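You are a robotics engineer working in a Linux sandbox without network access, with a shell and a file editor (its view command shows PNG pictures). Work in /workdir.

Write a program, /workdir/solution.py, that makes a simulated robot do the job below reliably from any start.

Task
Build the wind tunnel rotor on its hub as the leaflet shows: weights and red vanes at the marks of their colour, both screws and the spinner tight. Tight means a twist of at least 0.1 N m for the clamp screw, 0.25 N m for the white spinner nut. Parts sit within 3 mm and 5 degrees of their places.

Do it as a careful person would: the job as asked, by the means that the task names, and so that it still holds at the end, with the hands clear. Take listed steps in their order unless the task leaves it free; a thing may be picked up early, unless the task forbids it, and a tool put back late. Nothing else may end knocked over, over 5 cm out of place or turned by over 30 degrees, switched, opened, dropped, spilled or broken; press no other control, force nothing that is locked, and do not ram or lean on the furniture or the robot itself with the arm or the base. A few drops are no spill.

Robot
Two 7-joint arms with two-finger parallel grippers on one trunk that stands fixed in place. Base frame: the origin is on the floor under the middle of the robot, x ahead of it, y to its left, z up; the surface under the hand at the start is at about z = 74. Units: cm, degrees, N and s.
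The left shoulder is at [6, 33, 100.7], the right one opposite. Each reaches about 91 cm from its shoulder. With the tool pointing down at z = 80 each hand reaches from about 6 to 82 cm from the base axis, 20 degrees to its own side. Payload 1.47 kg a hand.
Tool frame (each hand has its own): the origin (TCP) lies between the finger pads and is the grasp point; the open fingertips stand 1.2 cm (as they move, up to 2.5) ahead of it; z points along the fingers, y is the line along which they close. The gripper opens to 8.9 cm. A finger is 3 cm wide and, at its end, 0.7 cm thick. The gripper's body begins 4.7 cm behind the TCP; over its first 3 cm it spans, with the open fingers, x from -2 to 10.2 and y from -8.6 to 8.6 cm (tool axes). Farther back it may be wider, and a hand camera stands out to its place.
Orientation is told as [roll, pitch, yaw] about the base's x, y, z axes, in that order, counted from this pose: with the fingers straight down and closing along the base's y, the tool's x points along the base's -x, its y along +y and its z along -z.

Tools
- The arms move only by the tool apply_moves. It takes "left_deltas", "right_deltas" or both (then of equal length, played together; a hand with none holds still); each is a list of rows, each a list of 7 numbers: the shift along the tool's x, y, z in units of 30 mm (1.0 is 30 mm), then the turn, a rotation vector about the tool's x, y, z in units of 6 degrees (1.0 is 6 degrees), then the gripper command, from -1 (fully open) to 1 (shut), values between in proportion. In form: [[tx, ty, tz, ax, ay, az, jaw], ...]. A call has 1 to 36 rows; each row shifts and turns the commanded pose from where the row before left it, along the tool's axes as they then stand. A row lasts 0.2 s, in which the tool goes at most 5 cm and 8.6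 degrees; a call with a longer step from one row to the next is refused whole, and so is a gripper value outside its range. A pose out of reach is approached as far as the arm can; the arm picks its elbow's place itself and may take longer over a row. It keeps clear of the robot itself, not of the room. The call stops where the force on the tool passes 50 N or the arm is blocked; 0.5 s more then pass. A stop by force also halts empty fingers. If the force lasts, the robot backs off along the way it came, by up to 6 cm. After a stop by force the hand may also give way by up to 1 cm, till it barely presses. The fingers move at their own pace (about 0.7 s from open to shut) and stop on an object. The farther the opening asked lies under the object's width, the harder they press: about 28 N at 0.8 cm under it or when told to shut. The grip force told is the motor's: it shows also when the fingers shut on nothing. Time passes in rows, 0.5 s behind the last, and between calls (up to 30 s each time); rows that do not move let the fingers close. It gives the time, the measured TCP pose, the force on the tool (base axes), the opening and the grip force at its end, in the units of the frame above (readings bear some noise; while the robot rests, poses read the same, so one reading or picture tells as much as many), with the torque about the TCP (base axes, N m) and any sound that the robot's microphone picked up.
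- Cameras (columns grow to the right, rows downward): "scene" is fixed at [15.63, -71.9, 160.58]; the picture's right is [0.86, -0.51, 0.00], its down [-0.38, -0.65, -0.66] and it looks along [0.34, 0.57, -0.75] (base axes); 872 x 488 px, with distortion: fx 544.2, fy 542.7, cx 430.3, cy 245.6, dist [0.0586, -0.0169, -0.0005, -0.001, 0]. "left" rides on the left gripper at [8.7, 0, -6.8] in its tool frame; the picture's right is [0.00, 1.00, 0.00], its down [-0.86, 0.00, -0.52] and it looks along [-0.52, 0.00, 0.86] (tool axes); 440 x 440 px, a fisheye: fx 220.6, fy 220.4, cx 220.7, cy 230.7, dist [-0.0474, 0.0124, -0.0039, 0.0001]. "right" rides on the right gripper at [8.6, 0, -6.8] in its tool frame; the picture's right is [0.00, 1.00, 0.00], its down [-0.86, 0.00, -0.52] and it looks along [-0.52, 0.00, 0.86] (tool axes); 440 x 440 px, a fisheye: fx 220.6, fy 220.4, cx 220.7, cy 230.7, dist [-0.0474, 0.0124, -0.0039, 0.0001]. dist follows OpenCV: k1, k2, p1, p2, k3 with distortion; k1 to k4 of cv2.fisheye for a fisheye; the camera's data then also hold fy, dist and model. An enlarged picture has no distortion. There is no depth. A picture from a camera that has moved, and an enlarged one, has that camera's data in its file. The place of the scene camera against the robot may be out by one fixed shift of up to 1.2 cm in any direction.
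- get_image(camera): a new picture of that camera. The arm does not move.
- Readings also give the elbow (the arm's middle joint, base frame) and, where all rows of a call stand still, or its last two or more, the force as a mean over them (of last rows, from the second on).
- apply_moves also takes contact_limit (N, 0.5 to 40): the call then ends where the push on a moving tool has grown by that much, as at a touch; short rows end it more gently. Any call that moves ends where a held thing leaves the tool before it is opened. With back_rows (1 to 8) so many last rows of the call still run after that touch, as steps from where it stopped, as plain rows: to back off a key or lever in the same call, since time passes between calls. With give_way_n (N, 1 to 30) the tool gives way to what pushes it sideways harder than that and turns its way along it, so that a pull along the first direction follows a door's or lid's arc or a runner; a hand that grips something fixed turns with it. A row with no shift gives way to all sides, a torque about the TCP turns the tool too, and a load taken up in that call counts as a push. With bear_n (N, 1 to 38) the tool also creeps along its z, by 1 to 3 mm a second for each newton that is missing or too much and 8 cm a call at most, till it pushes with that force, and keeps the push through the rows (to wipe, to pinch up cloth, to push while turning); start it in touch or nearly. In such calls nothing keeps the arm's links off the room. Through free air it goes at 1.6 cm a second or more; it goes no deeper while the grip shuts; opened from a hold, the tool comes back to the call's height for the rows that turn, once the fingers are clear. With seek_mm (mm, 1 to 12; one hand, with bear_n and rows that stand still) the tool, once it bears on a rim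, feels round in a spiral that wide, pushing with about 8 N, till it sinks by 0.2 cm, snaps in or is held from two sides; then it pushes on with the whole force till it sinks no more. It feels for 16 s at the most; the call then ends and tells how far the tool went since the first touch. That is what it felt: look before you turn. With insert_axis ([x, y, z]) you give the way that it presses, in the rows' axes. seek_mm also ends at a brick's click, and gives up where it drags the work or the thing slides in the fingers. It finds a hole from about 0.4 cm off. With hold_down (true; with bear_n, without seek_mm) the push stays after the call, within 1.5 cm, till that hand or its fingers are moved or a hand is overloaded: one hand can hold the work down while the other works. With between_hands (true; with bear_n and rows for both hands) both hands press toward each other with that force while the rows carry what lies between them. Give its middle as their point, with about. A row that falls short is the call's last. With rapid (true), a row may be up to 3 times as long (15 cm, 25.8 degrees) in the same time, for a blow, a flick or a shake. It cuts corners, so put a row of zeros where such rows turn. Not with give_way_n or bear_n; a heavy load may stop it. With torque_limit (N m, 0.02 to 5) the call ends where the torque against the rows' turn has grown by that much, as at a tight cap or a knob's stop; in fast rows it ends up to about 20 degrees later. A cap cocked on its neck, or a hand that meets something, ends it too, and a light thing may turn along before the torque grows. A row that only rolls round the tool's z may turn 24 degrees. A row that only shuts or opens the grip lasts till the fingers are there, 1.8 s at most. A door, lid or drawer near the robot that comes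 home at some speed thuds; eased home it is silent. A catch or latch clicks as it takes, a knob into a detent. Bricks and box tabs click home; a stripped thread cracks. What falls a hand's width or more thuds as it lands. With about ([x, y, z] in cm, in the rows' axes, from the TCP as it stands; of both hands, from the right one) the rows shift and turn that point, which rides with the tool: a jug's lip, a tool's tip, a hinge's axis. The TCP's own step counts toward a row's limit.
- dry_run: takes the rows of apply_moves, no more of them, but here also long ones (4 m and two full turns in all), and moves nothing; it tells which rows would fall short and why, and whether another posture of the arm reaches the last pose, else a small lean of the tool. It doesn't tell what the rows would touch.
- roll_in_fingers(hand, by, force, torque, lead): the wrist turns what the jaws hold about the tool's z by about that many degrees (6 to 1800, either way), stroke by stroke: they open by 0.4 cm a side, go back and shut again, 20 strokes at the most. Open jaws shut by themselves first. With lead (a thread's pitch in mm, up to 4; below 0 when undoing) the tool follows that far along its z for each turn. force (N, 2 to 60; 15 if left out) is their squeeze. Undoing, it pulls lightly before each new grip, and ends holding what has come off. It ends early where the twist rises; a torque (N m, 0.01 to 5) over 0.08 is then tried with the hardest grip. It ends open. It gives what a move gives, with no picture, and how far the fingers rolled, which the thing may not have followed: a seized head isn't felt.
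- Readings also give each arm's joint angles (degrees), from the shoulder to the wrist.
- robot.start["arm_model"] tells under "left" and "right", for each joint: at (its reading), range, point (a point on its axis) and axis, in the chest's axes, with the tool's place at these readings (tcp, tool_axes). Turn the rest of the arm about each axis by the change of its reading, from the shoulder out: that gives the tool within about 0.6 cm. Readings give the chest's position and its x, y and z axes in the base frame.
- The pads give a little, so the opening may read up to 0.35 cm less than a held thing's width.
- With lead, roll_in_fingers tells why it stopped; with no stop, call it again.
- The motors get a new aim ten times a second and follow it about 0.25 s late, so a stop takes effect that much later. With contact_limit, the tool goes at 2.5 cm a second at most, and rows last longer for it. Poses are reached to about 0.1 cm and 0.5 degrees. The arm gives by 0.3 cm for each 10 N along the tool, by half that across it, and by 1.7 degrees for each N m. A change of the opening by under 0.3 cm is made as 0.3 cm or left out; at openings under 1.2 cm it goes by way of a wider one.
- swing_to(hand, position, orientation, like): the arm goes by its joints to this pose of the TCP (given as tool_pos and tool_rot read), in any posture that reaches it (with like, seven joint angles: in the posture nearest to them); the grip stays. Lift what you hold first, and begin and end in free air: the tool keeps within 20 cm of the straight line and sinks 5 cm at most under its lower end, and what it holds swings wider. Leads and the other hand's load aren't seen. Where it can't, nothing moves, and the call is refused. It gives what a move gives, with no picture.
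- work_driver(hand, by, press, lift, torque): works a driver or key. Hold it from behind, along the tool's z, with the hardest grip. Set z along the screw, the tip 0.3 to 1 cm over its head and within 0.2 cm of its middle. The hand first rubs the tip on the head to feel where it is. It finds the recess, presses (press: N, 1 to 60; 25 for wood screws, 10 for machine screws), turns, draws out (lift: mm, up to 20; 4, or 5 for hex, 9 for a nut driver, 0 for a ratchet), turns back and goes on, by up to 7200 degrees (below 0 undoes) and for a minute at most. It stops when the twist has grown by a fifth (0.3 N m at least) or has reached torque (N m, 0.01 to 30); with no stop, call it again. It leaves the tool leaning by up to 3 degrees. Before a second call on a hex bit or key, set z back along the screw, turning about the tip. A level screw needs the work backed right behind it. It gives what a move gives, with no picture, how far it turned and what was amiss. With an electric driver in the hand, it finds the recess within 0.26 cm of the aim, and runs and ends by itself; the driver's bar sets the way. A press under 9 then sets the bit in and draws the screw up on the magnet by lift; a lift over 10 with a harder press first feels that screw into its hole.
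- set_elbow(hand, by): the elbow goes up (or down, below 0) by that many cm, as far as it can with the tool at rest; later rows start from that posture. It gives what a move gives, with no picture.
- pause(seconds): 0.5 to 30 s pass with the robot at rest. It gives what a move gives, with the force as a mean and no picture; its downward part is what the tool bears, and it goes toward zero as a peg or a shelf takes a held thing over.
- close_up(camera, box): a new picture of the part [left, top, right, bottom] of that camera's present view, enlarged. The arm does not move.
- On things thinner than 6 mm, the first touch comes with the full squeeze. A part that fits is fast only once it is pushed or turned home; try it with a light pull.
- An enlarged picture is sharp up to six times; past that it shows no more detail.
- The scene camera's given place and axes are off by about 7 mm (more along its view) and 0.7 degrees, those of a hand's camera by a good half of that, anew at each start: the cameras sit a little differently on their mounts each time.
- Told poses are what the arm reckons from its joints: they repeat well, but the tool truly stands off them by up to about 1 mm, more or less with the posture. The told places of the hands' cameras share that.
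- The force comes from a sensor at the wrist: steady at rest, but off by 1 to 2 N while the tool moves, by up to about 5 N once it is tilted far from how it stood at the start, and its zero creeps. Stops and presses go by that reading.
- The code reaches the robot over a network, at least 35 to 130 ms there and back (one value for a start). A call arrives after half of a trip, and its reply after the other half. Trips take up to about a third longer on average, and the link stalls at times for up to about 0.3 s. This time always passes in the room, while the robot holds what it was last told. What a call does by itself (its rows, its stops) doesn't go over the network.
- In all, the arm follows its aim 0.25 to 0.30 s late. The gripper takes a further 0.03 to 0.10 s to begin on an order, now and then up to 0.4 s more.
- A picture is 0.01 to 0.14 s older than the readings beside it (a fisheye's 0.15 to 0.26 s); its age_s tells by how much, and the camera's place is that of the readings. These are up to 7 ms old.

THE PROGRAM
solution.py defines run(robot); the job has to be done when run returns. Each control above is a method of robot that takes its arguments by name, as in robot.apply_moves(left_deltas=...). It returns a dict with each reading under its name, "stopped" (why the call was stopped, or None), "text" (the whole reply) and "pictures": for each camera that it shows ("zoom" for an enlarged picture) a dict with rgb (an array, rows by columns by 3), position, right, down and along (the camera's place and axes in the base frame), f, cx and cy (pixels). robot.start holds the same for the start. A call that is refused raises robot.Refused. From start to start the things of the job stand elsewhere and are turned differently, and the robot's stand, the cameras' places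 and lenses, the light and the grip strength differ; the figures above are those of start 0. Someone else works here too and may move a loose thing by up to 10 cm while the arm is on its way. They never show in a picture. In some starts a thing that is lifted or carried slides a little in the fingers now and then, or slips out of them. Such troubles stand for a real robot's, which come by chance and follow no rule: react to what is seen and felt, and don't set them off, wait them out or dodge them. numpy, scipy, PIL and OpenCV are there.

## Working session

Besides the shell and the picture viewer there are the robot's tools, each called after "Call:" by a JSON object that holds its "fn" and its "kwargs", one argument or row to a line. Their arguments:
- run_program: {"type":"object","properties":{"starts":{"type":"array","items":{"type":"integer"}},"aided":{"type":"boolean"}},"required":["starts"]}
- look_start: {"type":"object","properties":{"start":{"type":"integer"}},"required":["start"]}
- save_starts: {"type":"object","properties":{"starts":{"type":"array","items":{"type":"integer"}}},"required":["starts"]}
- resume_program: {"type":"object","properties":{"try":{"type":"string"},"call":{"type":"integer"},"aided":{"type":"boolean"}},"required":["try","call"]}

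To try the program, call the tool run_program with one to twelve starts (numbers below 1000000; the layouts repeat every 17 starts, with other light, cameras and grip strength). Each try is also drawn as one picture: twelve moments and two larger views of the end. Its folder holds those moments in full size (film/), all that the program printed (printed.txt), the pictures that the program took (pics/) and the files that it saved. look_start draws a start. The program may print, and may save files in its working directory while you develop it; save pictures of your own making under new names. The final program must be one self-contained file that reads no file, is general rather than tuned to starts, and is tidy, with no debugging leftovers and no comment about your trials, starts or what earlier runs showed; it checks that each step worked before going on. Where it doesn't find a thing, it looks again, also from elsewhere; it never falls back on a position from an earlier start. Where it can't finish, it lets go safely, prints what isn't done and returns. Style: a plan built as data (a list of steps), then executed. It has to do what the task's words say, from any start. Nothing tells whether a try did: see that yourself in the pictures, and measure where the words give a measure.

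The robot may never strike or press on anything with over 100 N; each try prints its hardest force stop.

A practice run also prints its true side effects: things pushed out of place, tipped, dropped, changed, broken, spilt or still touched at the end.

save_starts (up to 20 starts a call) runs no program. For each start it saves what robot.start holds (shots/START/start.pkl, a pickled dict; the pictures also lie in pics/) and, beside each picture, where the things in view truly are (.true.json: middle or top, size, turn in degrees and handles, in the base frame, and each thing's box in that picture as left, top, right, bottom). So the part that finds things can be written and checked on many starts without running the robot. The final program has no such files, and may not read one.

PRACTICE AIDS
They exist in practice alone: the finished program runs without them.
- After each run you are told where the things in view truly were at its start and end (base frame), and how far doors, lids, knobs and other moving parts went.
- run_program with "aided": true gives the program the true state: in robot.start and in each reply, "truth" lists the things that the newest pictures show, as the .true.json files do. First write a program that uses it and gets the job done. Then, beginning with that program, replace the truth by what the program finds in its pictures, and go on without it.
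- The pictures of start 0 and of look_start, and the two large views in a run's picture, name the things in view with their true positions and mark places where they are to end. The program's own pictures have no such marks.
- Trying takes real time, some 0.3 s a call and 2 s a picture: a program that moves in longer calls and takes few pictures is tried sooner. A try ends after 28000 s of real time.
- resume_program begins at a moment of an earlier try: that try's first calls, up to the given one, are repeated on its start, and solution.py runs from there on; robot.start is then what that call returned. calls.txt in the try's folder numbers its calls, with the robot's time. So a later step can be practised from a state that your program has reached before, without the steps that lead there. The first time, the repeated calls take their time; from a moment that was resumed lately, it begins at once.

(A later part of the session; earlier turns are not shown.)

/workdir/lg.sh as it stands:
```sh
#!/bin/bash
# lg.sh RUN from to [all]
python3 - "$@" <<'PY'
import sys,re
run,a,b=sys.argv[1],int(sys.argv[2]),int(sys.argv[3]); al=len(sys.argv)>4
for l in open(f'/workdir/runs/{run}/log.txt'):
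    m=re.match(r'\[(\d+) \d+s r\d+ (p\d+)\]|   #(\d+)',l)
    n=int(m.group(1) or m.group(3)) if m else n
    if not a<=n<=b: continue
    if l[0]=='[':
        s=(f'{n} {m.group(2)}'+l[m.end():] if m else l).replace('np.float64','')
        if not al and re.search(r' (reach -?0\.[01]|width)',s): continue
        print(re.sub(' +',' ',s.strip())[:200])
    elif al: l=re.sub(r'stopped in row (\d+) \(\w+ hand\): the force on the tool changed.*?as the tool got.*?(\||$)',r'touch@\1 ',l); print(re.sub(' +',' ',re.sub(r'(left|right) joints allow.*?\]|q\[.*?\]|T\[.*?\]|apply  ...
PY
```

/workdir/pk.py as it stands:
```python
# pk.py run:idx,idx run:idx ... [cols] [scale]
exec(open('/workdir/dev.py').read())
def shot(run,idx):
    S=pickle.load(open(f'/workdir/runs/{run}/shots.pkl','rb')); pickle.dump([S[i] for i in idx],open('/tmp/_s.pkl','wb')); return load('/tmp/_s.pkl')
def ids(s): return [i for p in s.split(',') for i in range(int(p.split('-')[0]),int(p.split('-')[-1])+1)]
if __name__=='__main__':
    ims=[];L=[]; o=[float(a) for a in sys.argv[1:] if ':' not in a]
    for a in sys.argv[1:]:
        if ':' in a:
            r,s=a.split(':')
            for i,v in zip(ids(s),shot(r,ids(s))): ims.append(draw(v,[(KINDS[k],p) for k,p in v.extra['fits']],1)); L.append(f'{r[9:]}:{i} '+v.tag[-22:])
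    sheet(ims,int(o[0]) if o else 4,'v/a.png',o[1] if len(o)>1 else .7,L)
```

Call:
{"fn": "run_program", "kwargs": {
  "starts": [80,81,82,83,84,85,86,87,88,89,90,91]
}}

```text
start 80: the program ran to its end; ended at 2123 s after 812 calls; force stops 0; side effects: none; picture: runs/038_start80/film.png
truly, at the start (base frame, cm): brass balance weight middle [59.5, 21.7, 75.4], turned 122.0 degrees; brass balance weight middle [46.4, -8.3, 75.4], turned 15.0 degrees; blue balance weight middle [40.7, 11.9, 75.4], turned -152.0 degrees; blue balance weight middle [40.4, -0.8, 75.4], turned -53.0 degrees; steel dowel pin middle [58.8, 1.1, 76.2], turned -43.0 degrees; steel dowel pin middle [52.0, 9.3, 76.8], turned 172.0 degrees; black rotor vane middle [42.6, -55.8, 76.6], turned -93.0 degrees; black rotor vane middle [55.2, -56.5, 76.6], turned -93.0 degrees; red gauge vane middle [34.2, -55.4, 76.6], turned -93.0 degrees; black rotor vane middle [35.1, -37.0, 75.1], turned 142.0 degrees; black rotor vane middle [65.3, -63.0, 75.1], turned -108.0 degrees; black rotor vane middle [38.4, -55.6, 76.6], turned -93.0 degrees; red gauge vane middle [51.0, -56.3, 76.6], turned -93.0 degrees; black rotor vane middle [30.0, -55.1, 76.6], turned -93.0 degrees; rotor clamp disc middle [69.4, -12.3, 75.0], turned 1.0 degrees; yellow power ring middle [39.6, -16.5, 74.9], turned -175.0 degrees
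truly, at the end (base frame, cm): brass balance weight middle [54.0, -30.9, 80.4], turned 151.0 degrees; brass balance weight middle [49.0, -29.8, 80.4], turned -127.0 degrees; blue balance weight middle [50.1, -24.8, 80.4], turned 64.0 degrees; blue balance weight middle [55.1, -25.9, 80.4], turned 45.0 degrees; steel dowel pin middle [55.5, -28.6, 81.2], turned -179.0 degrees; steel dowel pin middle [48.5, -27.1, 81.2], turned 130.0 degrees; black rotor vane middle [50.0, -16.9, 80.5], turned 101.0 degrees; black rotor vane middle [61.2, -34.1, 80.5], turned -34.0 degrees; red gauge vane middle [41.1, -29.9, 80.5], turned -169.0 degrees; black rotor vane middle [58.3, -18.7, 80.5], turned 56.0 degrees; black rotor vane middle [54.0, -38.8, 80.5], turned -79.0 degrees; black rotor vane middle [42.8, -21.6, 80.5], turned 146.0 degrees; red gauge vane middle [63.0, -25.8, 80.5], turned 11.0 degrees; black rotor vane middle [45.7, -37.0, 80.5], turned -124.0 degrees; rotor clamp disc middle [52.0, -27.8, 83.0], turned 78.0 degrees; yellow power ring middle [52.1, -27.8, 85.0], turned -103.0 degrees
fit black vane 1: the black vane slipped out of the right hand
fit black vane 4: the left arm fell 6.4 cm and 8 degrees short
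left []
real 2511 cpu 152

start 81: the program ran to its end; ended at 1964 s after 789 calls; force stops 0; side effects: none; picture: runs/038_start81/film.png
truly, at the start (base frame, cm): brass balance weight middle [40.1, 37.3, 75.4], turned -8.0 degrees; brass balance weight middle [39.0, 15.9, 76.0], turned -79.0 degrees; blue balance weight middle [33.0, 22.2, 75.4], turned 111.0 degrees; blue balance weight middle [34.6, 4.8, 75.4], turned -165.0 degrees; steel dowel pin middle [31.8, 28.0, 76.2], turned 165.0 degrees; steel dowel pin middle [42.3, 20.8, 76.8], turned -79.0 degrees; black rotor vane middle [59.2, -35.8, 76.6], turned -80.0 degrees; black rotor vane middle [71.6, -33.5, 76.6], turned -80.0 degrees; red gauge vane middle [50.9, -37.3, 76.6], turned -80.0 degrees; black rotor vane middle [63.3, -35.0, 76.6], turned -80.0 degrees; black rotor vane middle [89.7, -30.2, 75.1], turned 16.0 degrees; black rotor vane middle [55.0, -36.5, 76.6], turned -80.0 degrees; red gauge vane middle [75.0, -18.0, 75.1], turned -72.0 degrees; black rotor vane middle [49.6, -24.1, 75.1], turned -32.0 degrees; rotor clamp disc middle [63.2, 14.1, 75.0], turned 77.0 degrees; yellow power ring middle [51.7, 31.8, 74.9], turned -10.0 degrees
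truly, at the end (base frame, cm): brass balance weight middle [59.4, -11.1, 80.4], turned 100.0 degrees; blue balance weight middle [53.5, -7.0, 80.4], turned 90.0 degrees; blue balance weight middle [58.5, -6.0, 80.4], turned -37.0 degrees; steel dowel pin middle [52.9, -9.7, 81.2], turned 122.0 degrees; steel dowel pin middle [60.0, -8.4, 81.2], turned 139.0 degrees; black rotor vane middle [50.4, 0.3, 80.5], turned 123.0 degrees; black rotor vane middle [62.5, -18.3, 80.5], turned -57.0 degrees; red gauge vane middle [47.1, -15.0, 80.6], turned -147.0 degrees; black rotor vane middle [54.1, -19.9, 80.5], turned -102.0 degrees; black rotor vane middle [67.3, -11.4, 80.5], turned -13.0 degrees; black rotor vane middle [45.6, -6.7, 80.5], turned 168.0 degrees; red gauge vane middle [65.7, -3.0, 80.5], turned 33.0 degrees; black rotor vane middle [58.7, 1.8, 80.5], turned 78.0 degrees; rotor clamp disc middle [56.4, -9.0, 83.0], turned -80.0 degrees; yellow power ring middle [56.4, -9.0, 85.0], turned 68.0 degrees; green radio ring middle [56.4, -9.1, 86.5], turned 113.0 degrees
fit clamp disc 1: the clamp disc is not where it was
left []
real 2296 cpu 125

start 82: the program ran to its end; ended at 2018 s after 791 calls; force stops 0; side effects: none; picture: runs/038_start82/film.png
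truly, at the start (base frame, cm): brass balance weight middle [41.5, 24.3, 75.4], turned 15.0 degrees; brass balance weight middle [39.0, 1.0, 75.4], turned 40.0 degrees; blue balance weight middle [40.1, 19.8, 75.4], turned 17.0 degrees; blue balance weight middle [40.2, -3.6, 75.4], turned -86.0 degrees; steel dowel pin middle [48.3, 21.2, 76.2], turned 144.0 degrees; steel dowel pin middle [46.6, 14.0, 76.8], turned -105.0 degrees; black rotor vane middle [37.2, -45.7, 76.6], turned -107.0 degrees; black rotor vane middle [64.5, -29.7, 75.1], turned 93.0 degrees; red gauge vane middle [29.1, -43.2, 76.6], turned -107.0 degrees; black rotor vane middle [41.2, -46.9, 76.6], turned -107.0 degrees; black rotor vane middle [71.1, -50.7, 75.1], turned -58.0 degrees; black rotor vane middle [33.1, -44.4, 76.6], turned -107.0 degrees; red gauge vane middle [45.2, -48.1, 76.6], turned -107.0 degrees; black rotor vane middle [40.5, -28.3, 75.1], turned -27.0 degrees; rotor clamp disc middle [66.7, 19.6, 75.0], turned -69.0 degrees; yellow power ring middle [60.8, 1.1, 74.9], turned -80.0 degrees
truly, at the end (base frame, cm): brass balance weight middle [50.5, -22.3, 80.4], turned -139.0 degrees; brass balance weight middle [45.5, -21.0, 80.4], turned 35.0 degrees; blue balance weight middle [46.8, -16.0, 80.4], turned -10.0 degrees; blue balance weight middle [51.7, -17.4, 80.4], turned -83.0 degrees; steel dowel pin middle [45.1, -18.3, 81.3], turned 91.0 degrees; steel dowel pin middle [52.1, -20.1, 81.2], turned 97.0 degrees; black rotor vane middle [41.9, -28.0, 80.6], turned -127.0 degrees; black rotor vane middle [47.1, -8.2, 80.5], turned 98.0 degrees; red gauge vane middle [37.6, -20.7, 80.6], turned -172.0 degrees; black rotor vane middle [50.1, -30.2, 80.6],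 turned -82.0 degrees; black rotor vane middle [57.5, -25.9, 80.6], turned -37.0 degrees; black rotor vane middle [39.8, -12.5, 80.6], turned 143.0 degrees; red gauge vane middle [59.6, -17.7, 80.5], turned 7.0 degrees; black rotor vane middle [55.3, -10.3, 80.5], turned 52.0 degrees; rotor clamp disc middle [48.5, -19.2, 83.0], turned -105.0 degrees; yellow power ring middle [48.6, -19.2, 85.0], turned -109.0 degrees
fit green ring 1: the fingers met something on their way to the green ring
left []
real 2354 cpu 108

start 83: the program ran to its end; ended at 1788 s after 728 calls; force stops 0; side effects: none; picture: runs/038_start83/film.png
truly, at the start (base frame, cm): brass balance weight middle [39.4, 29.5, 75.4], turned 163.0 degrees; brass balance weight middle [45.0, 3.8, 75.4], turned 99.0 degrees; blue balance weight middle [40.6, 18.7, 76.0], turned -74.0 degrees; blue balance weight middle [42.9, 10.6, 76.0], turned -74.0 degrees; steel dowel pin middle [40.7, 33.2, 76.2], turned -12.0 degrees; steel dowel pin middle [44.6, 19.8, 76.8], turned -74.0 degrees; black rotor vane middle [49.1, -24.0, 75.1], turned 99.0 degrees; black rotor vane middle [70.0, -36.3, 76.6], turned -81.0 degrees; red gauge vane middle [49.3, -39.7, 76.6], turned -81.0 degrees; black rotor vane middle [71.2, -14.6, 75.1], turned 21.0 degrees; black rotor vane middle [76.8, -25.3, 75.1], turned 98.0 degrees; black rotor vane middle [53.4, -39.0, 76.6], turned -81.0 degrees; red gauge vane middle [65.9, -37.0, 76.6], turned -81.0 degrees; black rotor vane middle [45.2, -40.4, 76.6], turned -81.0 degrees; rotor clamp disc middle [59.6, 16.9, 75.0], turned 89.0 degrees; yellow power ring middle [49.5, 32.2, 74.9], turned -68.0 degrees
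truly, at the end (base frame, cm): brass balance weight middle [59.9, -10.2, 80.4], turned -153.0 degrees; brass balance weight middle [54.8, -10.9, 80.4], turned 112.0 degrees; blue balance weight middle [59.3, -5.2, 80.4], turned 43.0 degrees; steel dowel pin middle [53.5, -8.5, 81.2], turned -61.0 degrees; steel dowel pin middle [60.6, -7.6, 81.2], turned 150.0 degrees; black rotor vane middle [51.6, 1.6, 80.6], turned 119.0 degrees; black rotor vane middle [62.4, -17.7, 80.5], turned -61.0 degrees; red gauge vane middle [47.3, -13.4, 80.6], turned -151.0 degrees; black rotor vane middle [60.0, 2.6, 80.5], turned 74.0 degrees; black rotor vane middle [46.4, -5.0, 80.5], turned 164.0 degrees; black rotor vane middle [54.0, -18.7, 80.5], turned -106.0 degrees; red gauge vane middle [66.7, -2.6, 80.6], turned 29.0 degrees; black rotor vane middle [67.7, -11.0, 80.5], turned -16.0 degrees; rotor clamp disc middle [57.0, -8.0, 83.0], turned 96.0 degrees; yellow power ring middle [57.0, -8.1, 85.0], turned -101.0 degrees; green radio ring middle [57.0, -8.0, 86.5], turned -96.0 degrees
left []
real 2104 cpu 105

start 84: the program ran to its end; ended at 3240 s after 1602 calls; force stops 0; side effects: none; picture: runs/038_start84/film.png
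truly, at the start (base frame, cm): brass balance weight middle [29.9, 32.9, 75.4], turned 117.0 degrees; brass balance weight middle [30.9, 22.5, 75.4], turned 152.0 degrees; blue balance weight middle [29.9, 27.3, 75.4], turned -134.0 degrees; blue balance weight middle [37.4, 8.4, 75.4], turned -46.0 degrees; steel dowel pin middle [40.5, 31.6, 76.8], turned -90.0 degrees; steel dowel pin middle [40.5, 27.4, 76.8], turned -90.0 degrees; black rotor vane middle [50.0, -30.1, 76.6], turned -84.0 degrees; black rotor vane middle [69.7, -31.2, 75.2], turned 2.0 degrees; red gauge vane middle [41.7, -31.1, 76.6], turned -84.0 degrees; black rotor vane middle [54.2, -29.6, 76.6], turned -84.0 degrees; black rotor vane middle [67.9, -12.3, 75.1], turned 16.0 degrees; black rotor vane middle [39.8, -12.9, 75.1], turned 164.0 degrees; red gauge vane middle [58.4, -29.2, 76.6], turned -84.0 degrees; black rotor vane middle [42.2, -19.1, 75.1], turned -16.0 degrees; rotor clamp disc middle [57.8, 19.7, 75.0], turned 139.0 degrees; yellow power ring middle [41.9, 48.1, 74.9], turned -148.0 degrees
truly, at the end (base frame, cm): brass balance weight middle [53.4, -4.3, 80.4], turned -24.0 degrees; brass balance weight middle [48.2, -4.6, 80.4], turned -15.0 degrees; blue balance weight middle [48.0, 0.5, 80.4], turned 90.0 degrees; blue balance weight middle [53.0, 0.7, 80.4], turned 69.0 degrees; steel dowel pin middle [47.0, -2.1, 81.2], turned -22.0 degrees; steel dowel pin middle [54.2, -1.7, 81.2], turned 116.0 degrees; black rotor vane middle [47.0, -12.4, 80.6], turned -109.0 degrees; black rotor vane middle [61.1, -5.6, 80.6], turned -19.0 degrees; red gauge vane middle [40.6, -6.8, 80.6], turned -154.0 degrees; black rotor vane middle [55.5, -11.9, 80.6], turned -64.0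 degrees; black rotor vane middle [40.1, 1.8, 80.6], turned 161.0 degrees; black rotor vane middle [54.3, 8.6, 80.5], turned 71.0 degrees; red gauge vane middle [60.6, 2.9, 80.6], turned 26.0 degrees; black rotor vane middle [45.8, 8.1, 80.5], turned 116.0 degrees; rotor clamp disc middle [50.6, -2.0, 83.0], turned 93.0 degrees; yellow power ring middle [41.9, 48.1, 74.9], turned -148.0 degrees
tighten screw 2: the screw is not tight; the bit ended -1.8 cm above its depth
fit screw 2: there is no way to bring the screw to its place
fit screw 2: there is no way to bring the screw to its place
fit screw 2: no screw is to be seen
fit screw 2: there is no way to bring the screw to its place
fit screw 2: there is no way to bring the screw to its place
fit screw 2: there is no way to bring the screw to its place
stop
real 3462 cpu 405

start 85: the program ran to its end; ended at 1785 s after 724 calls; force stops 0; side effects: none; picture: runs/038_start85/film.png
truly, at the start (base frame, cm): brass balance weight middle [32.3, 41.5, 75.4], turned -33.0 degrees; brass balance weight middle [36.3, 12.9, 76.0], turned -51.0 degrees; blue balance weight middle [37.5, 31.7, 75.4], turned 97.0 degrees; blue balance weight middle [38.9, 9.6, 76.0], turned -51.0 degrees; steel dowel pin middle [49.7, 24.7, 76.2], turned -67.0 degrees; steel dowel pin middle [36.9, 18.8, 76.8], turned -51.0 degrees; black rotor vane middle [58.2, -33.3, 76.6], turned -76.0 degrees; black rotor vane middle [70.4, -30.3, 76.6], turned -76.0 degrees; red gauge vane middle [43.5, -16.6, 75.1], turned 77.0 degrees; black rotor vane middle [62.2, -32.3, 76.6], turned -76.0 degrees; black rotor vane middle [74.5, -29.3, 76.6], turned -76.0 degrees; black rotor vane middle [54.1, -34.3, 76.6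], turned -76.0 degrees; red gauge vane middle [67.1, -3.5, 75.1], turned 136.0 degrees; black rotor vane middle [45.5, -27.4, 75.1], turned 14.0 degrees; rotor clamp disc middle [61.4, 15.4, 75.0], turned 8.0 degrees; yellow power ring middle [47.4, 31.1, 74.9], turned 30.0 degrees
truly, at the end (base frame, cm): brass balance weight middle [57.5, -8.1, 80.4], turned -148.0 degrees; brass balance weight middle [52.6, -9.3, 80.4], turned -41.0 degrees; blue balance weight middle [51.4, -4.4, 80.4], turned -25.0 degrees; blue balance weight middle [56.3, -3.2, 80.4], turned -39.0 degrees; steel dowel pin middle [57.9, -5.4, 81.2], turned -92.0 degrees; steel dowel pin middle [50.9, -7.1, 81.2], turned -83.0 degrees; black rotor vane middle [47.8, 2.7, 80.6], turned 127.0 degrees; black rotor vane middle [61.1, -15.1, 80.5], turned -53.0 degrees; red gauge vane middle [45.5, -12.9, 80.6], turned -143.0 degrees; black rotor vane middle [52.8, -17.2, 80.5], turned -98.0 degrees; black rotor vane middle [65.4, -7.8, 80.6], turned -8.0 degrees; black rotor vane middle [43.5, -4.6, 80.5], turned 171.0 degrees; red gauge vane middle [63.4, 0.4, 80.6], turned 36.0 degrees; black rotor vane middle [56.1, 4.7, 80.5], turned 81.0 degrees; rotor clamp disc middle [54.4, -6.3, 83.0], turned -76.0 degrees; yellow power ring middle [54.5, -6.2, 85.0], turned -7.0 degrees
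left []
real 2069 cpu 114

start 86: the program ran to its end; ended at 1950 s after 791 calls; force stops 0; side effects: none; picture: runs/038_start86/film.png
truly, at the start (base frame, cm): brass balance weight middle [33.4, 19.1, 76.0], turned -76.0 degrees; brass balance weight middle [30.1, 8.5, 75.4], turned 18.0 degrees; blue balance weight middle [34.4, 15.0, 76.0], turned -76.0 degrees; blue balance weight middle [38.8, -0.3, 75.4], turned -139.0 degrees; steel dowel pin middle [37.4, 20.1, 76.8], turned -76.0 degrees; steel dowel pin middle [38.5, 16.0, 76.8], turned -76.0 degrees; black rotor vane middle [53.8, -33.7, 75.1], turned -172.0 degrees; black rotor vane middle [70.9, -40.3, 76.6], turned -77.0 degrees; red gauge vane middle [50.4, -45.1, 76.6], turned -77.0 degrees; black rotor vane middle [62.7, -42.2, 76.6], turned -77.0 degrees; black rotor vane middle [77.4, -12.5, 75.1], turned 79.0 degrees; black rotor vane middle [54.5, -44.1, 76.6], turned -77.0 degrees; red gauge vane middle [68.4, -24.8, 75.1], turned 54.0 degrees; black rotor vane middle [48.8, -26.7, 75.2], turned 27.0 degrees; rotor clamp disc middle [56.1, 18.3, 75.0], turned 110.0 degrees; yellow power ring middle [42.9, 36.3, 74.9], turned 131.0 degrees
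truly, at the end (base frame, cm): brass balance weight middle [59.4, -17.4, 80.4], turned 96.0 degrees; brass balance weight middle [54.5, -18.6, 80.4], turned -128.0 degrees; blue balance weight middle [53.3, -13.7, 80.4], turned 94.0 degrees; blue balance weight middle [58.3, -12.5, 80.4], turned -2.0 degrees; steel dowel pin middle [52.9, -16.4, 81.2], turned -100.0 degrees; steel dowel pin middle [59.9, -14.7, 81.2], turned -101.0 degrees; black rotor vane middle [49.9, -6.6, 80.5], turned 126.0 degrees; black rotor vane middle [62.8, -24.6, 80.6], turned -55.0 degrees; red gauge vane middle [47.3, -22.0, 80.6], turned -144.0 degrees; black rotor vane middle [54.6, -26.5, 80.6], turned -98.0 degrees; black rotor vane middle [58.1, -4.6, 80.5], turned 81.0 degrees; black rotor vane middle [45.4, -13.8, 80.5], turned 171.0 degrees; red gauge vane middle [65.4, -9.1, 80.6], turned 35.0 degrees; black rotor vane middle [67.3, -17.4, 80.6], turned -10.0 degrees; rotor clamp disc middle [56.4, -15.5, 83.0], turned 104.0 degrees; yellow power ring middle [56.4, -15.6, 85.0], turned -25.0 degrees
left []
real 2315 cpu 128

start 87: the program ran to its end; ended at 1948 s after 778 calls; force stops 0; side effects: none; picture: runs/038_start87/film.png
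truly, at the start (base frame, cm): brass balance weight middle [46.3, 46.2, 75.4], turned -178.0 degrees; brass balance weight middle [35.4, 28.1, 75.4], turned 158.0 degrees; blue balance weight middle [31.8, 39.3, 75.4], turned -44.0 degrees; blue balance weight middle [53.6, 19.0, 75.4], turned 30.0 degrees; steel dowel pin middle [41.2, 47.4, 76.2], turned 42.0 degrees; steel dowel pin middle [42.0, 36.4, 76.8], turned -82.0 degrees; black rotor vane middle [62.0, -20.5, 76.6], turned -81.0 degrees; black rotor vane middle [74.4, -18.6, 76.6], turned -81.0 degrees; red gauge vane middle [53.7, -21.7, 76.6], turned -81.0 degrees; black rotor vane middle [50.8, -7.0, 75.1], turned 142.0 degrees; black rotor vane middle [76.2, -2.1, 75.1], turned 26.0 degrees; black rotor vane middle [57.8, -21.1, 76.6], turned -81.0 degrees; red gauge vane middle [70.3, -19.2, 76.6], turned -81.0 degrees; black rotor vane middle [49.5, -22.4, 76.6], turned -81.0 degrees; rotor clamp disc middle [66.3, 24.7, 75.0], turned -64.0 degrees; yellow power ring middle [64.5, 45.4, 74.9], turned -71.0 degrees
truly, at the end (base frame, cm): brass balance weight middle [59.8, 4.5, 80.4], turned -88.0 degrees; brass balance weight middle [54.7, 3.8, 80.4], turned -5.0 degrees; blue balance weight middle [54.0, 8.8, 80.4], turned 157.0 degrees; steel dowel pin middle [53.3, 6.1, 81.2], turned 13.0 degrees; steel dowel pin middle [60.4, 7.1, 81.2], turned 15.0 degrees; black rotor vane middle [54.1, -4.1, 80.5], turned -104.0 degrees; black rotor vane middle [62.5, -2.9, 80.5], turned -59.0 degrees; red gauge vane middle [47.3, 1.0, 80.6], turned -149.0 degrees; black rotor vane middle [59.5, 17.4, 80.6], turned 76.0 degrees; black rotor vane middle [51.2, 16.1, 80.6], turned 121.0 degrees;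 black rotor vane middle [46.1, 9.3, 80.5], turned 166.0 degrees; red gauge vane middle [66.4, 12.3, 80.6], turned 31.0 degrees; black rotor vane middle [67.6, 3.9, 80.5], turned -14.0 degrees; rotor clamp disc middle [56.9, 6.6, 83.0], turned -83.0 degrees; yellow power ring middle [56.9, 6.6, 85.0], turned 9.0 degrees; green radio ring middle [56.9, 6.6, 86.5], turned -110.0 degrees
left []
real 2289 cpu 136

start 88: the program ran to its end; ended at 1946 s after 792 calls; force stops 1, the hardest at 50 N; side effects: none; picture: runs/038_start88/film.png
truly, at the start (base frame, cm): brass balance weight middle [27.9, 15.4, 75.4], turned -176.0 degrees; brass balance weight middle [31.5, 1.4, 75.4], turned -83.0 degrees; blue balance weight middle [32.6, 14.8, 76.0], turned -81.0 degrees; blue balance weight middle [36.9, -3.2, 75.4], turned 45.0 degrees; steel dowel pin middle [40.8, 24.7, 76.2], turned -157.0 degrees; steel dowel pin middle [36.8, 15.5, 76.8], turned -81.0 degrees; black rotor vane middle [52.2, -40.5, 76.6], turned -80.0 degrees; black rotor vane middle [65.4, -13.2, 75.1], turned 53.0 degrees; red gauge vane middle [38.5, -20.6, 75.1], turned 50.0 degrees; black rotor vane middle [56.3, -39.7, 76.6], turned -80.0 degrees; black rotor vane middle [68.7, -37.6, 76.6], turned -80.0 degrees; black rotor vane middle [48.0, -41.2, 76.6], turned -80.0 degrees; red gauge vane middle [60.5, -39.0, 76.6], turned -80.0 degrees; black rotor vane middle [38.1, -45.4, 74.8], turned -69.0 degrees; rotor clamp disc middle [54.4, 5.8, 75.0], turned 19.0 degrees; yellow power ring middle [47.6, 35.2, 74.9], turned -4.0 degrees
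truly, at the end (base frame, cm): brass balance weight middle [53.8, -18.0, 80.4], turned -26.0 degrees; brass balance weight middle [48.8, -18.7, 80.4], turned -50.0 degrees; blue balance weight middle [48.0, -13.6, 80.4], turned -105.0 degrees; blue balance weight middle [53.1, -12.9, 80.4], turned -179.0 degrees; steel dowel pin middle [47.4, -16.3, 81.2], turned 65.0 degrees; steel dowel pin middle [54.5, -15.3, 81.2], turned 137.0 degrees; black rotor vane middle [45.3, -6.3, 80.5], turned 121.0 degrees; black rotor vane middle [53.7, -5.1, 80.6], turned 76.0 degrees; red gauge vane middle [60.5, -10.1, 80.5], turned 31.0 degrees; black rotor vane middle [48.2, -26.6, 80.5], turned -104.0 degrees; black rotor vane middle [56.6, -25.3, 80.6], turned -59.0 degrees; black rotor vane middle [40.2, -13.0, 80.5], turned 165.0 degrees; red gauge vane middle [41.4, -21.5, 80.6], turned -149.0 degrees; black rotor vane middle [61.7, -18.5, 80.5], turned -14.0 degrees; rotor clamp disc middle [50.9, -15.8, 83.0], turned 98.0 degrees; yellow power ring middle [50.9, -15.9, 85.0], turned -170.0 degrees
fit black vane 1: the clamp disc is not where it was
left []
real 2282 cpu 132

start 89: the program ran to its end; ended at 1788 s after 720 calls; force stops 0; side effects: none; picture: runs/038_start89/film.png
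truly, at the start (base frame, cm): brass balance weight middle [42.4, 31.1, 75.4], turned -169.0 degrees; brass balance weight middle [39.8, 15.7, 76.0], turned -107.0 degrees; blue balance weight middle [33.4, 21.8, 75.4], turned 57.0 degrees; blue balance weight middle [31.9, 15.1, 75.4], turned -33.0 degrees; steel dowel pin middle [41.3, 37.6, 76.2], turned 6.0 degrees; steel dowel pin middle [33.2, 26.9, 76.2], turned 14.0 degrees; black rotor vane middle [44.7, -38.8, 76.6], turned -99.0 degrees; black rotor vane middle [67.2, -22.4, 75.1], turned -97.0 degrees; red gauge vane middle [36.4, -37.5, 76.6], turned -99.0 degrees; black rotor vane middle [50.7, -23.8, 75.1], turned 138.0 degrees; black rotor vane middle [61.3, -41.4, 76.6], turned -99.0 degrees; black rotor vane middle [40.5, -38.1, 76.6], turned -99.0 degrees; red gauge vane middle [53.0, -40.1, 76.6], turned -99.0 degrees; black rotor vane middle [34.6, -19.8, 75.1], turned 80.0 degrees; rotor clamp disc middle [63.7, 2.5, 75.0], turned 179.0 degrees; yellow power ring middle [50.7, 46.8, 74.9], turned 88.0 degrees
truly, at the end (base frame, cm): brass balance weight middle [52.0, -12.3, 80.4], turned 47.0 degrees; brass balance weight middle [47.0, -12.1, 80.4], turned -10.0 degrees; blue balance weight middle [47.1, -7.0, 80.4], turned -80.0 degrees; blue balance weight middle [52.2, -7.1, 80.4], turned 166.0 degrees; steel dowel pin middle [46.0, -9.5, 81.2], turned -48.0 degrees; steel dowel pin middle [53.2, -9.7, 81.2], turned -39.0 degrees; black rotor vane middle [45.0, -19.7, 80.5], turned -114.0 degrees; black rotor vane middle [45.6, 0.7, 80.6], turned 111.0 degrees; red gauge vane middle [39.2, -13.6, 80.6], turned -159.0 degrees; black rotor vane middle [54.1, 0.5, 80.5], turned 66.0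 degrees; black rotor vane middle [53.5, -20.0, 80.6], turned -69.0 degrees; black rotor vane middle [39.5, -5.1, 80.5], turned 156.0 degrees; red gauge vane middle [60.0, -5.7, 80.6], turned 21.0 degrees; black rotor vane middle [59.7, -14.1, 80.5], turned -24.0 degrees; rotor clamp disc middle [49.6, -9.7, 83.0], turned -92.0 degrees; yellow power ring middle [49.6, -9.6, 85.0], turned 20.0 degrees
left []
real 2114 cpu 102

start 90: the program ran to its end; ended at 1794 s after 727 calls; force stops 0; side effects: none; picture: runs/038_start90/film.png
truly, at the start (base frame, cm): brass balance weight middle [43.3, 22.0, 75.4], turned -14.0 degrees; brass balance weight middle [52.8, 15.1, 76.0], turned -60.0 degrees; blue balance weight middle [50.7, 18.7, 76.0], turned -60.0 degrees; blue balance weight middle [48.2, -1.3, 75.4], turned -54.0 degrees; steel dowel pin middle [52.2, 24.5, 76.8], turned -60.0 degrees; steel dowel pin middle [54.3, 20.9, 76.8], turned -60.0 degrees; black rotor vane middle [58.6, -39.7, 76.6], turned -90.0 degrees; black rotor vane middle [71.2, -39.5, 76.6], turned -90.0 degrees; red gauge vane middle [50.2, -39.7, 76.6], turned -90.0 degrees; black rotor vane middle [62.8, -39.6, 76.6], turned -90.0 degrees; black rotor vane middle [79.1, -37.4, 74.9], turned 87.0 degrees; black rotor vane middle [54.4, -39.7, 76.6], turned -90.0 degrees; red gauge vane middle [71.9, -27.6, 75.1], turned -163.0 degrees; black rotor vane middle [44.9, -44.5, 75.2], turned -91.0 degrees; rotor clamp disc middle [72.5, 5.5, 75.0], turned 77.0 degrees; yellow power ring middle [75.5, 21.6, 74.9], turned 35.0 degrees
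truly, at the end (base frame, cm): blue balance weight middle [63.0, -10.3, 80.4], turned 56.0 degrees; steel dowel pin middle [56.8, -12.9, 81.2], turned 9.0 degrees; steel dowel pin middle [64.0, -12.8, 81.2], turned -22.0 degrees; black rotor vane middle [56.1, -2.6, 80.5], turned 113.0 degrees; black rotor vane middle [56.3, -23.2, 80.5], turned -112.0 degrees; red gauge vane middle [50.2, -17.1, 80.6], turned -157.0 degrees; black rotor vane middle [64.6, -2.5, 80.5], turned 68.0 degrees; black rotor vane middle [64.8, -23.1, 80.5], turned -67.0 degrees; black rotor vane middle [50.1, -8.7, 80.5], turned 158.0 degrees; red gauge vane middle [70.7, -8.5, 80.5], turned 23.0 degrees; black rotor vane middle [70.7, -17.0, 80.5], turned -22.0 degrees; rotor clamp disc middle [60.4, -12.8, 83.0], turned -89.0 degrees; yellow power ring middle [60.4, -12.9, 85.0], turned -83.0 degrees; green radio ring middle [60.4, -12.9, 86.5], turned -87.0 degrees; clamp screw middle [60.5, -16.4, 82.1], turned -101.0 degrees; white spinner nut middle [60.4, -12.8, 90.0], turned -21.0 degrees
left []
real 2151 cpu 119

start 91: the program ran to its end; ended at 1827 s after 748 calls; force stops 0; side effects: none; picture: runs/038_start91/film.png
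truly, at the start (base frame, cm): brass balance weight middle [46.0, 22.0, 75.4], turned -128.0 degrees; brass balance weight middle [53.8, 20.3, 76.0], turned -109.0 degrees; blue balance weight middle [45.0, 9.0, 75.4], turned 21.0 degrees; blue balance weight middle [43.7, 18.0, 75.4], turned -29.0 degrees; steel dowel pin middle [47.5, 17.0, 76.2], turned -40.0 degrees; steel dowel pin middle [59.1, 23.0, 76.8], turned -109.0 degrees; black rotor vane middle [56.3, -38.8, 76.6], turned -90.0 degrees; black rotor vane middle [68.9, -38.7, 76.6], turned -90.0 degrees; red gauge vane middle [47.9, -38.8, 76.6], turned -90.0 degrees; black rotor vane middle [61.6, -27.4, 75.1], turned -144.0 degrees; black rotor vane middle [82.5, -34.8, 75.1], turned -72.0 degrees; black rotor vane middle [52.1, -38.8, 76.6], turned -90.0 degrees; red gauge vane middle [64.7, -38.7, 76.6], turned -90.0 degrees; black rotor vane middle [48.0, -26.6, 75.1], turned -6.0 degrees; rotor clamp disc middle [73.4, 12.5, 75.0], turned -89.0 degrees; yellow power ring middle [74.1, 32.7, 74.9], turned 126.0 degrees
truly, at the end (base frame, cm): brass balance weight middle [62.8, -13.3, 80.4], turned 102.0 degrees; blue balance weight middle [62.9, -8.2, 80.4], turned 131.0 degrees; blue balance weight middle [57.8, -8.0, 80.4], turned -44.0 degrees; steel dowel pin middle [63.9, -10.8, 81.2], turned 175.0 degrees; steel dowel pin middle [56.7, -10.5, 81.2], turned -113.0 degrees; black rotor vane middle [50.2, -6.1, 80.5], turned 156.0 degrees; black rotor vane middle [64.1, -21.0, 80.5], turned -70.0 degrees; red gauge vane middle [49.9, -14.5, 80.5], turned -159.0 degrees; black rotor vane middle [64.8, -0.5, 80.5], turned 66.0 degrees; black rotor vane middle [70.3, -15.2, 80.5], turned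 -24.0 degrees; black rotor vane middle [55.7, -20.7, 80.5], turned -114.0 degrees; red gauge vane middle [70.7, -6.7, 80.6], turned 20.0 degrees; black rotor vane middle [56.4, -0.3, 80.5], turned 111.0 degrees; rotor clamp disc middle [60.3, -10.6, 83.0], turned -92.0 degrees; yellow power ring middle [60.3, -10.6, 85.0], turned -156.0 degrees; green radio ring middle [60.3, -10.7, 86.5], turned -105.0 degrees
fit black vane 6: the right forearm has no room on the way to the black vane
left []
real 2127 cpu 104
```

```bash
cd /workdir && cp -r src src_038; n=$(grep -a "STEP fit screw 1" runs/038_start84/log.txt | head -1 | sed 's/^\[\([0-9]*\).*/\1/'); ./lg.sh 038_start84 $n $((n+150)) | head -70
```

```text
613 p122 STEP fit screw 1
622 p125 examined screw [30.99 8.11 74.46] [ 0.03 -0.01 0. ] 75.00 0.92
622 p125 route screw [31.02 8.1 74.46] [('right', 1.08, (2.2))]
625 p126 sight screw [-0. 0.14] 0.80 0.89
627 p127 sight screw [ 0.03 -0.13] 2.38 0.96
642 p130 examined screw [ 33.96 -12.92 74.45] [ 0.01 -0.22 0.01] 75.00 0.86
642 p130 route screw [ 33.98 -13.13 74.46] [('left', 0.58, 0.4), ('right', 1.08, 4.0)]
646 p131 sight screw [0.05 0.05] 1.26 0.96
648 p132 sight screw [0.02 0.02] 1.78 0.92
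655 p134 handover [-0.04 -0.16 -0.16] [-0.11 -0.06 0.03] 0.91
663 p135 load [-0.02 -0.01 -0.04] 0.00 0.89
665 p135 insert screw -0.14 [0.1 0.1 1.1] [-0.02 0.11]
668 p136 sight screw [-0.09 -0.09] 0.13 1.00
668 p136 STEP fit screw 2
668 p136 route screw [40.63 23.07 75.82] [('right', 1.08, 2.8)]
671 p137 sight screw [0.03 0.02] 0.11 0.89
673 p138 sight screw [0.08 0.03] 0.01 0.96
678 p139 load [-0.01 0.05 -0.02] 0.00 0.97
681 p139 insert screw 0.01 [-0.4 0.6 0.3] [-0.03 0.02]
684 p140 sight screw [ 0.16 -0.2 ] 0.01 0.94
684 p140 STEP tighten screw 1
693 p143 examined driver [ 71.08 -42.28 85.55] [-0.04 0.02 0. ] 0.00 0.85
693 p143 route driver [ 71.05 -42.26 85.55] [('right', 4.2, 0.5)]
695 p144 sight driver [-0. 0.1] 0.01 0.68
697 p145 sight driver [0.02 0.04] 1.35 0.58
702 p146 load [ 0.09 -0.02 0.02] 0.00 0.63
704 p146 bit 0.03
706 p147 aim [ 0.04 -0.17] [-0.05 0.02] 0.87
710 p147 driven -0.04
711 p147 STEP tighten screw 2
713 p148 load [0.08 0.13 0.03] 0.00 0.72
715 p148 bit -0.03
717 p149 aim [ 0.06 -0.15] [0.05 0. ] 0.55
722 p149 driven -1.77
723 p149 TROUBLE tighten screw 2 the screw is not tight; the bit ended -1.8 cm above its depth
724 p149 route driver [50.9 -5.69 97.89] [('right', 4.2, 0.3)]
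727 p150 load [0.03 0.15 0.04] 0.00 0.57
732 p150 insert driver 5.33 [ 0. -0.2 -1.7] [ 0.03 -0.04]
734 p150 insert driver -0.06 [ 0.2 -0.1 -1.6] [ 0.05 -0.12]
736 p150 STEP fit screw 2
745 p153 examined screw [50.87 -5.58 82.64] [-0.81 0.74 0.18] 75.00 0.92
754 p156 examined screw [50.06 -4.84 82.82] [ 0.02 -0.02 0. ] 75.00 0.94
763 p159 examined screw [50.08 -4.86 82.82] [-0.01 0.02 0. ] 75.00 0.94
```

```bash
cd /workdir && ./lg.sh 038_start84 676 723 a | cut -c1-330; grep -a "#71[89]\|#72[012] " runs/038_start84/log.txt | sed -E 's/q\[[^]]*\]//' | cut -c1-700; python3 pk.py 038_start84:135,138,139,146,148,150-152 4 .75
```

```text
 #676 r 36 p[49.53 -2.61 93.99] r[2.6 4.0 120.4] F[-0.4 0.0 0.3] w1.08 g27.6 
 #677 r 10 p[50.83 -6.05 87.7] r[0.0 0.0 85.7] F[-0.2 -0.1 0.3] w1.08 g27.8 
678 p139 load [-0.01 0.05 -0.02] 0.00 0.97
 #679 r 2 p[50.76 -6.05 86.15] r[0.0 0.0 85.7] F[0.0 -0.1 0.5] w1.08 g28.0 
 #680 r 2 p[50.9 -6.02 86.14] r[0.0 0.0 85.7] F[-0.2 -0.2 0.4] w1.08 g27.8 
 #681 r 13 contact_limit: 2.5 p[50.84 -6.01 85.24] r[0.0 -0.1 85.7] F[-0.4 0.6 0.3] w1.08 g28.1 touch@13 touch@13
681 p139 insert screw 0.01 [-0.4 0.6 0.3] [-0.03 0.02]
 #682 r 3 p[50.84 -6.0 85.24] r[0.0 -0.1 85.7] F[-0.1 -0.1 0.4] w1.64 g0.2 
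 #683 r 6 p[50.83 -6.05 92.77] r[0.0 -0.1 85.6] F[-0.2 -0.2 0.1] w1.64 g0.1 
684 p140 sight screw [ 0.16 -0.2 ] 0.01 0.94
684 p140 STEP tighten screw 1
 #685 r 20 p[67.12 -51.06 108.16] r[0.1 0.0 66.8] F[0.0 -0.2 0.2] w8.83 g0.0 
 #686 r 1 p[67.13 -51.01 108.17] r[0.1 0.0 66.9] F[-0.1 -0.1 0.2] w8.83 g0.0 
 #688 r 9 p[65.93 -35.69 111.26] r[0.1 15.2 127.0] F[-0.1 -0.1 -0.1] w8.83 g0.0 
 #689 r 1 p[65.94 -35.72 111.24] r[0.1 15.2 126.9] F[-0.1 0.0 -0.1] w8.83 g0.1 
 #691 r 17 p[70.05 -33.71 109.67] r[14.5 -3.9 -128.7] F[-0.1 0.0 -0.1] w8.83 g0.1 
 #692 r 1 p[70.04 -33.74 109.68] r[14.5 -3.9 -128.7] F[-0.1 -0.1 0.0] w8.83 g0.1 
693 p143 examined driver [ 71.08 -42.28 85.55] [-0.04 0.02 0. ] 0.00 0.85
693 p143 route driver [ 71.05 -42.26 85.55] [('right', 4.2, 0.5)]
 #694 r 22 p[71.1 -42.27 100.77] r[0.1 -0.3 63.2] F[0.1 -0.1 0.5] w6.04 g0.0 
695 p144 sight driver [-0. 0.1] 0.01 0.68
 #696 r 16 contact_limit: 4.0 p[71.05 -42.12 93.3] r[-0.1 0.1 62.9] F[-0.1 -0.1 0.4] w6.04 g0.1 
696 p144 reach 0.00 [-0.03 0.01 -0. ]
697 p145 sight driver [0.02 0.04] 1.35 0.58
 #698 r 3 p[71.06 -42.12 93.33] r[-0.2 0.0 62.9] F[-0.2 -0.2 0.2] w4.19 g28.0 
698 p145 width 4.19 4.20
 #699 r 17 contact_limit: 25 p[71.03 -42.18 100.78] r[-0.2 0.0 62.9] F[-0.1 -0.3 -2.7] w4.19 g27.3 
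 #700 r 36 p[55.37 -9.05 103.75] r[0.3 -0.1 -95.2] F[-0.2 -0.2 -3.0] w4.19 g27.5 
 #701 r 15 p[51.02 3.18 104.43] r[-0.1 -0.2 -19.5] F[-0.2 -0.3 -2.9] w4.19 g28.1 
702 p146 load [ 0.09 -0.02 0.02] 0.00 0.63
 #703 r 2 p[51.1 2.98 103.23] r[0.0 0.3 -19.5] F[-0.2 -0.1 -2.9] w4.19 g27.7 
 #704 r 14 contact_limit: 3 p[51.1 3.02 101.24] r[-0.1 0.3 -19.5] F[-0.1 -0.2 -2.2] w4.19 g27.9 touch@9 touch@9
704 p146 bit 0.03
 #705 r 3 p[51.14 3.04 102.98] r[-0.1 -0.2 -19.0] F[-0.1 -0.2 -2.9] w4.19 g27.8 
706 p147 aim [ 0.04 -0.17] [-0.05 0.02] 0.87
 #707 r 3 p[50.54 1.72 102.94] r[0.3 -0.2 -19.0] F[0.0 -0.1 -2.9] w4.19 g27.7 
 #708 r 2 p[50.43 1.76 103.04] r[0.3 -0.2 -19.6] F[-0.1 0.0 -2.8] w4.19 g28.0 
 #709 r 2 p[50.48 1.73 102.95] r[-0.2 -0.2 -19.6] F[0.0 0.0 -2.8] w4.19 g27.8 
 #710 work_ r 0 hand: right by: 3600 press: 10 lift: 4 torque: 0.3 p[50.45 1.73 101.31] r[0.1 -0.3 -18.3] F[-0.1 -0.1 -4.9] w4.19 g27.6 the twist has grown heard: click | turned: 0.0 | stopped: the twist has grown
710 p147 driven -0.04
 #711 r 7 contact_limit: 25 p[50.46 1.73 103.87] r[0.1 -0.4 -18.4] F[-0.1 -0.3 -2.9] w4.19 g27.6 
711 p147 STEP tighten screw 2
 #712 r 15 p[50.35 -6.95 104.79] r[-0.3 -0.3 -19.7] F[-0.2 -0.2 -2.8] w4.19 g28.3 
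713 p148 load [0.08 0.13 0.03] 0.00 0.72
 #714 r 2 p[50.44 -7.23 103.38] r[0.3 0.2 -19.1] F[-0.2 -0.2 -2.9] w4.19 g27.7 
 #715 r 14 contact_limit: 3 p[50.47 -7.21 101.24] r[0.2 0.3 -19.2] F[0.0 -0.2 -2.4] w4.19 g28.2 touch@10 touch@10
715 p148 bit -0.03
 #716 r 3 p[50.42 -7.04 102.97] r[-0.3 -0.3 -19.7] F[-0.1 0.0 -2.9] w4.19 g27.7 
717 p149 aim [ 0.06 -0.15] [0.05 0. ] 0.55
 #718 r 3 p[50.82 -5.5 102.96] r[0.1 -0.3 -19.2] F[-0.1 -0.2 -3.0] w4.19 g27.9 
 #719 r 2 p[51.04 -5.52 103.07] r[0.2 0.2 -19.6] F[-0.1 -0.2 -2.9] w4.19 g27.4 
 #720 r 2 p[50.81 -5.53 102.96] r[0.1 -0.3 -19.2] F[0.0 -0.1 -2.9] w4.19 g27.5 
 #721 r 2 p[51.06 -5.39 102.99] r[-0.3 0.3 -19.1] F[0.0 -0.4 -2.8] w4.19 g28.2 
 #722 work_ r 0 hand: right by: 3600 press: 10 lift: 4 torque: 0.3 p[50.93 -5.57 99.58] r[0.2 0.1 -18.9] F[0.3 0.0 -5.1] w4.19 g27.3 it turns freely and follows no thread turned: 0.0 | stopped: it turns freely and follows no thread
722 p149 driven -1.77
 #723 r 11 contact_limit: 25 p[50.94 -5.6 104.16] r[0.2 0.2 -18.9] F[-0.1 -0.3 -3.0] w4.19 g27.9 
723 p149 TROUBLE tighten screw 2 the screw is not tight; the bit ended -1.8 cm above its depth
   #718 apply r 3 {} p[50.82, -5.5, 102.96] r[0.1, -0.3, -19.2] F[-0.1, -0.2, -3.0] T[0.02, -0.04, 0.01] w4.19 g27.9   right joints allow a turn about the tool's z of: [300.0, -80.0]
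   #719 apply r 2 {} p[51.04, -5.52, 103.07] r[0.2, 0.2, -19.6] F[-0.1, -0.2, -2.9] T[0.02, -0.04, 0.0] w4.19 g27.4   right joints allow a turn about the tool's z of: [300.0, -80.0]
   #720 apply r 2 {} p[50.81, -5.53, 102.96] r[0.1, -0.3, -19.2] F[0.0, -0.1, -2.9] T[0.01, -0.02, 0.01] w4.19 g27.5   right joints allow a turn about the tool's z of: [300.0, -80.0]
   #721 apply r 2 {} p[51.06, -5.39, 102.99] r[-0.3, 0.3, -19.1] F[0.0, -0.4, -2.8] T[0.05, -0.03, 0.01] w4.19 g28.2   right joints allow a turn about the tool's z of: [300.0, -80.0]
   #722 work_ r 0 {'hand': 'right', 'by': 3600, 'press': 10, 'lift': 4, 'torque': 0.3} p[50.93, -5.57, 99.58] r[0.2, 0.1, -18.9] F[0.3, 0.0, -5.1] T[0.03, -0.07, 0.01] w4.19 g27.3  it turns freely and follows no thread turned: 0.0 | stopped: it turns freely and follows no thread
```

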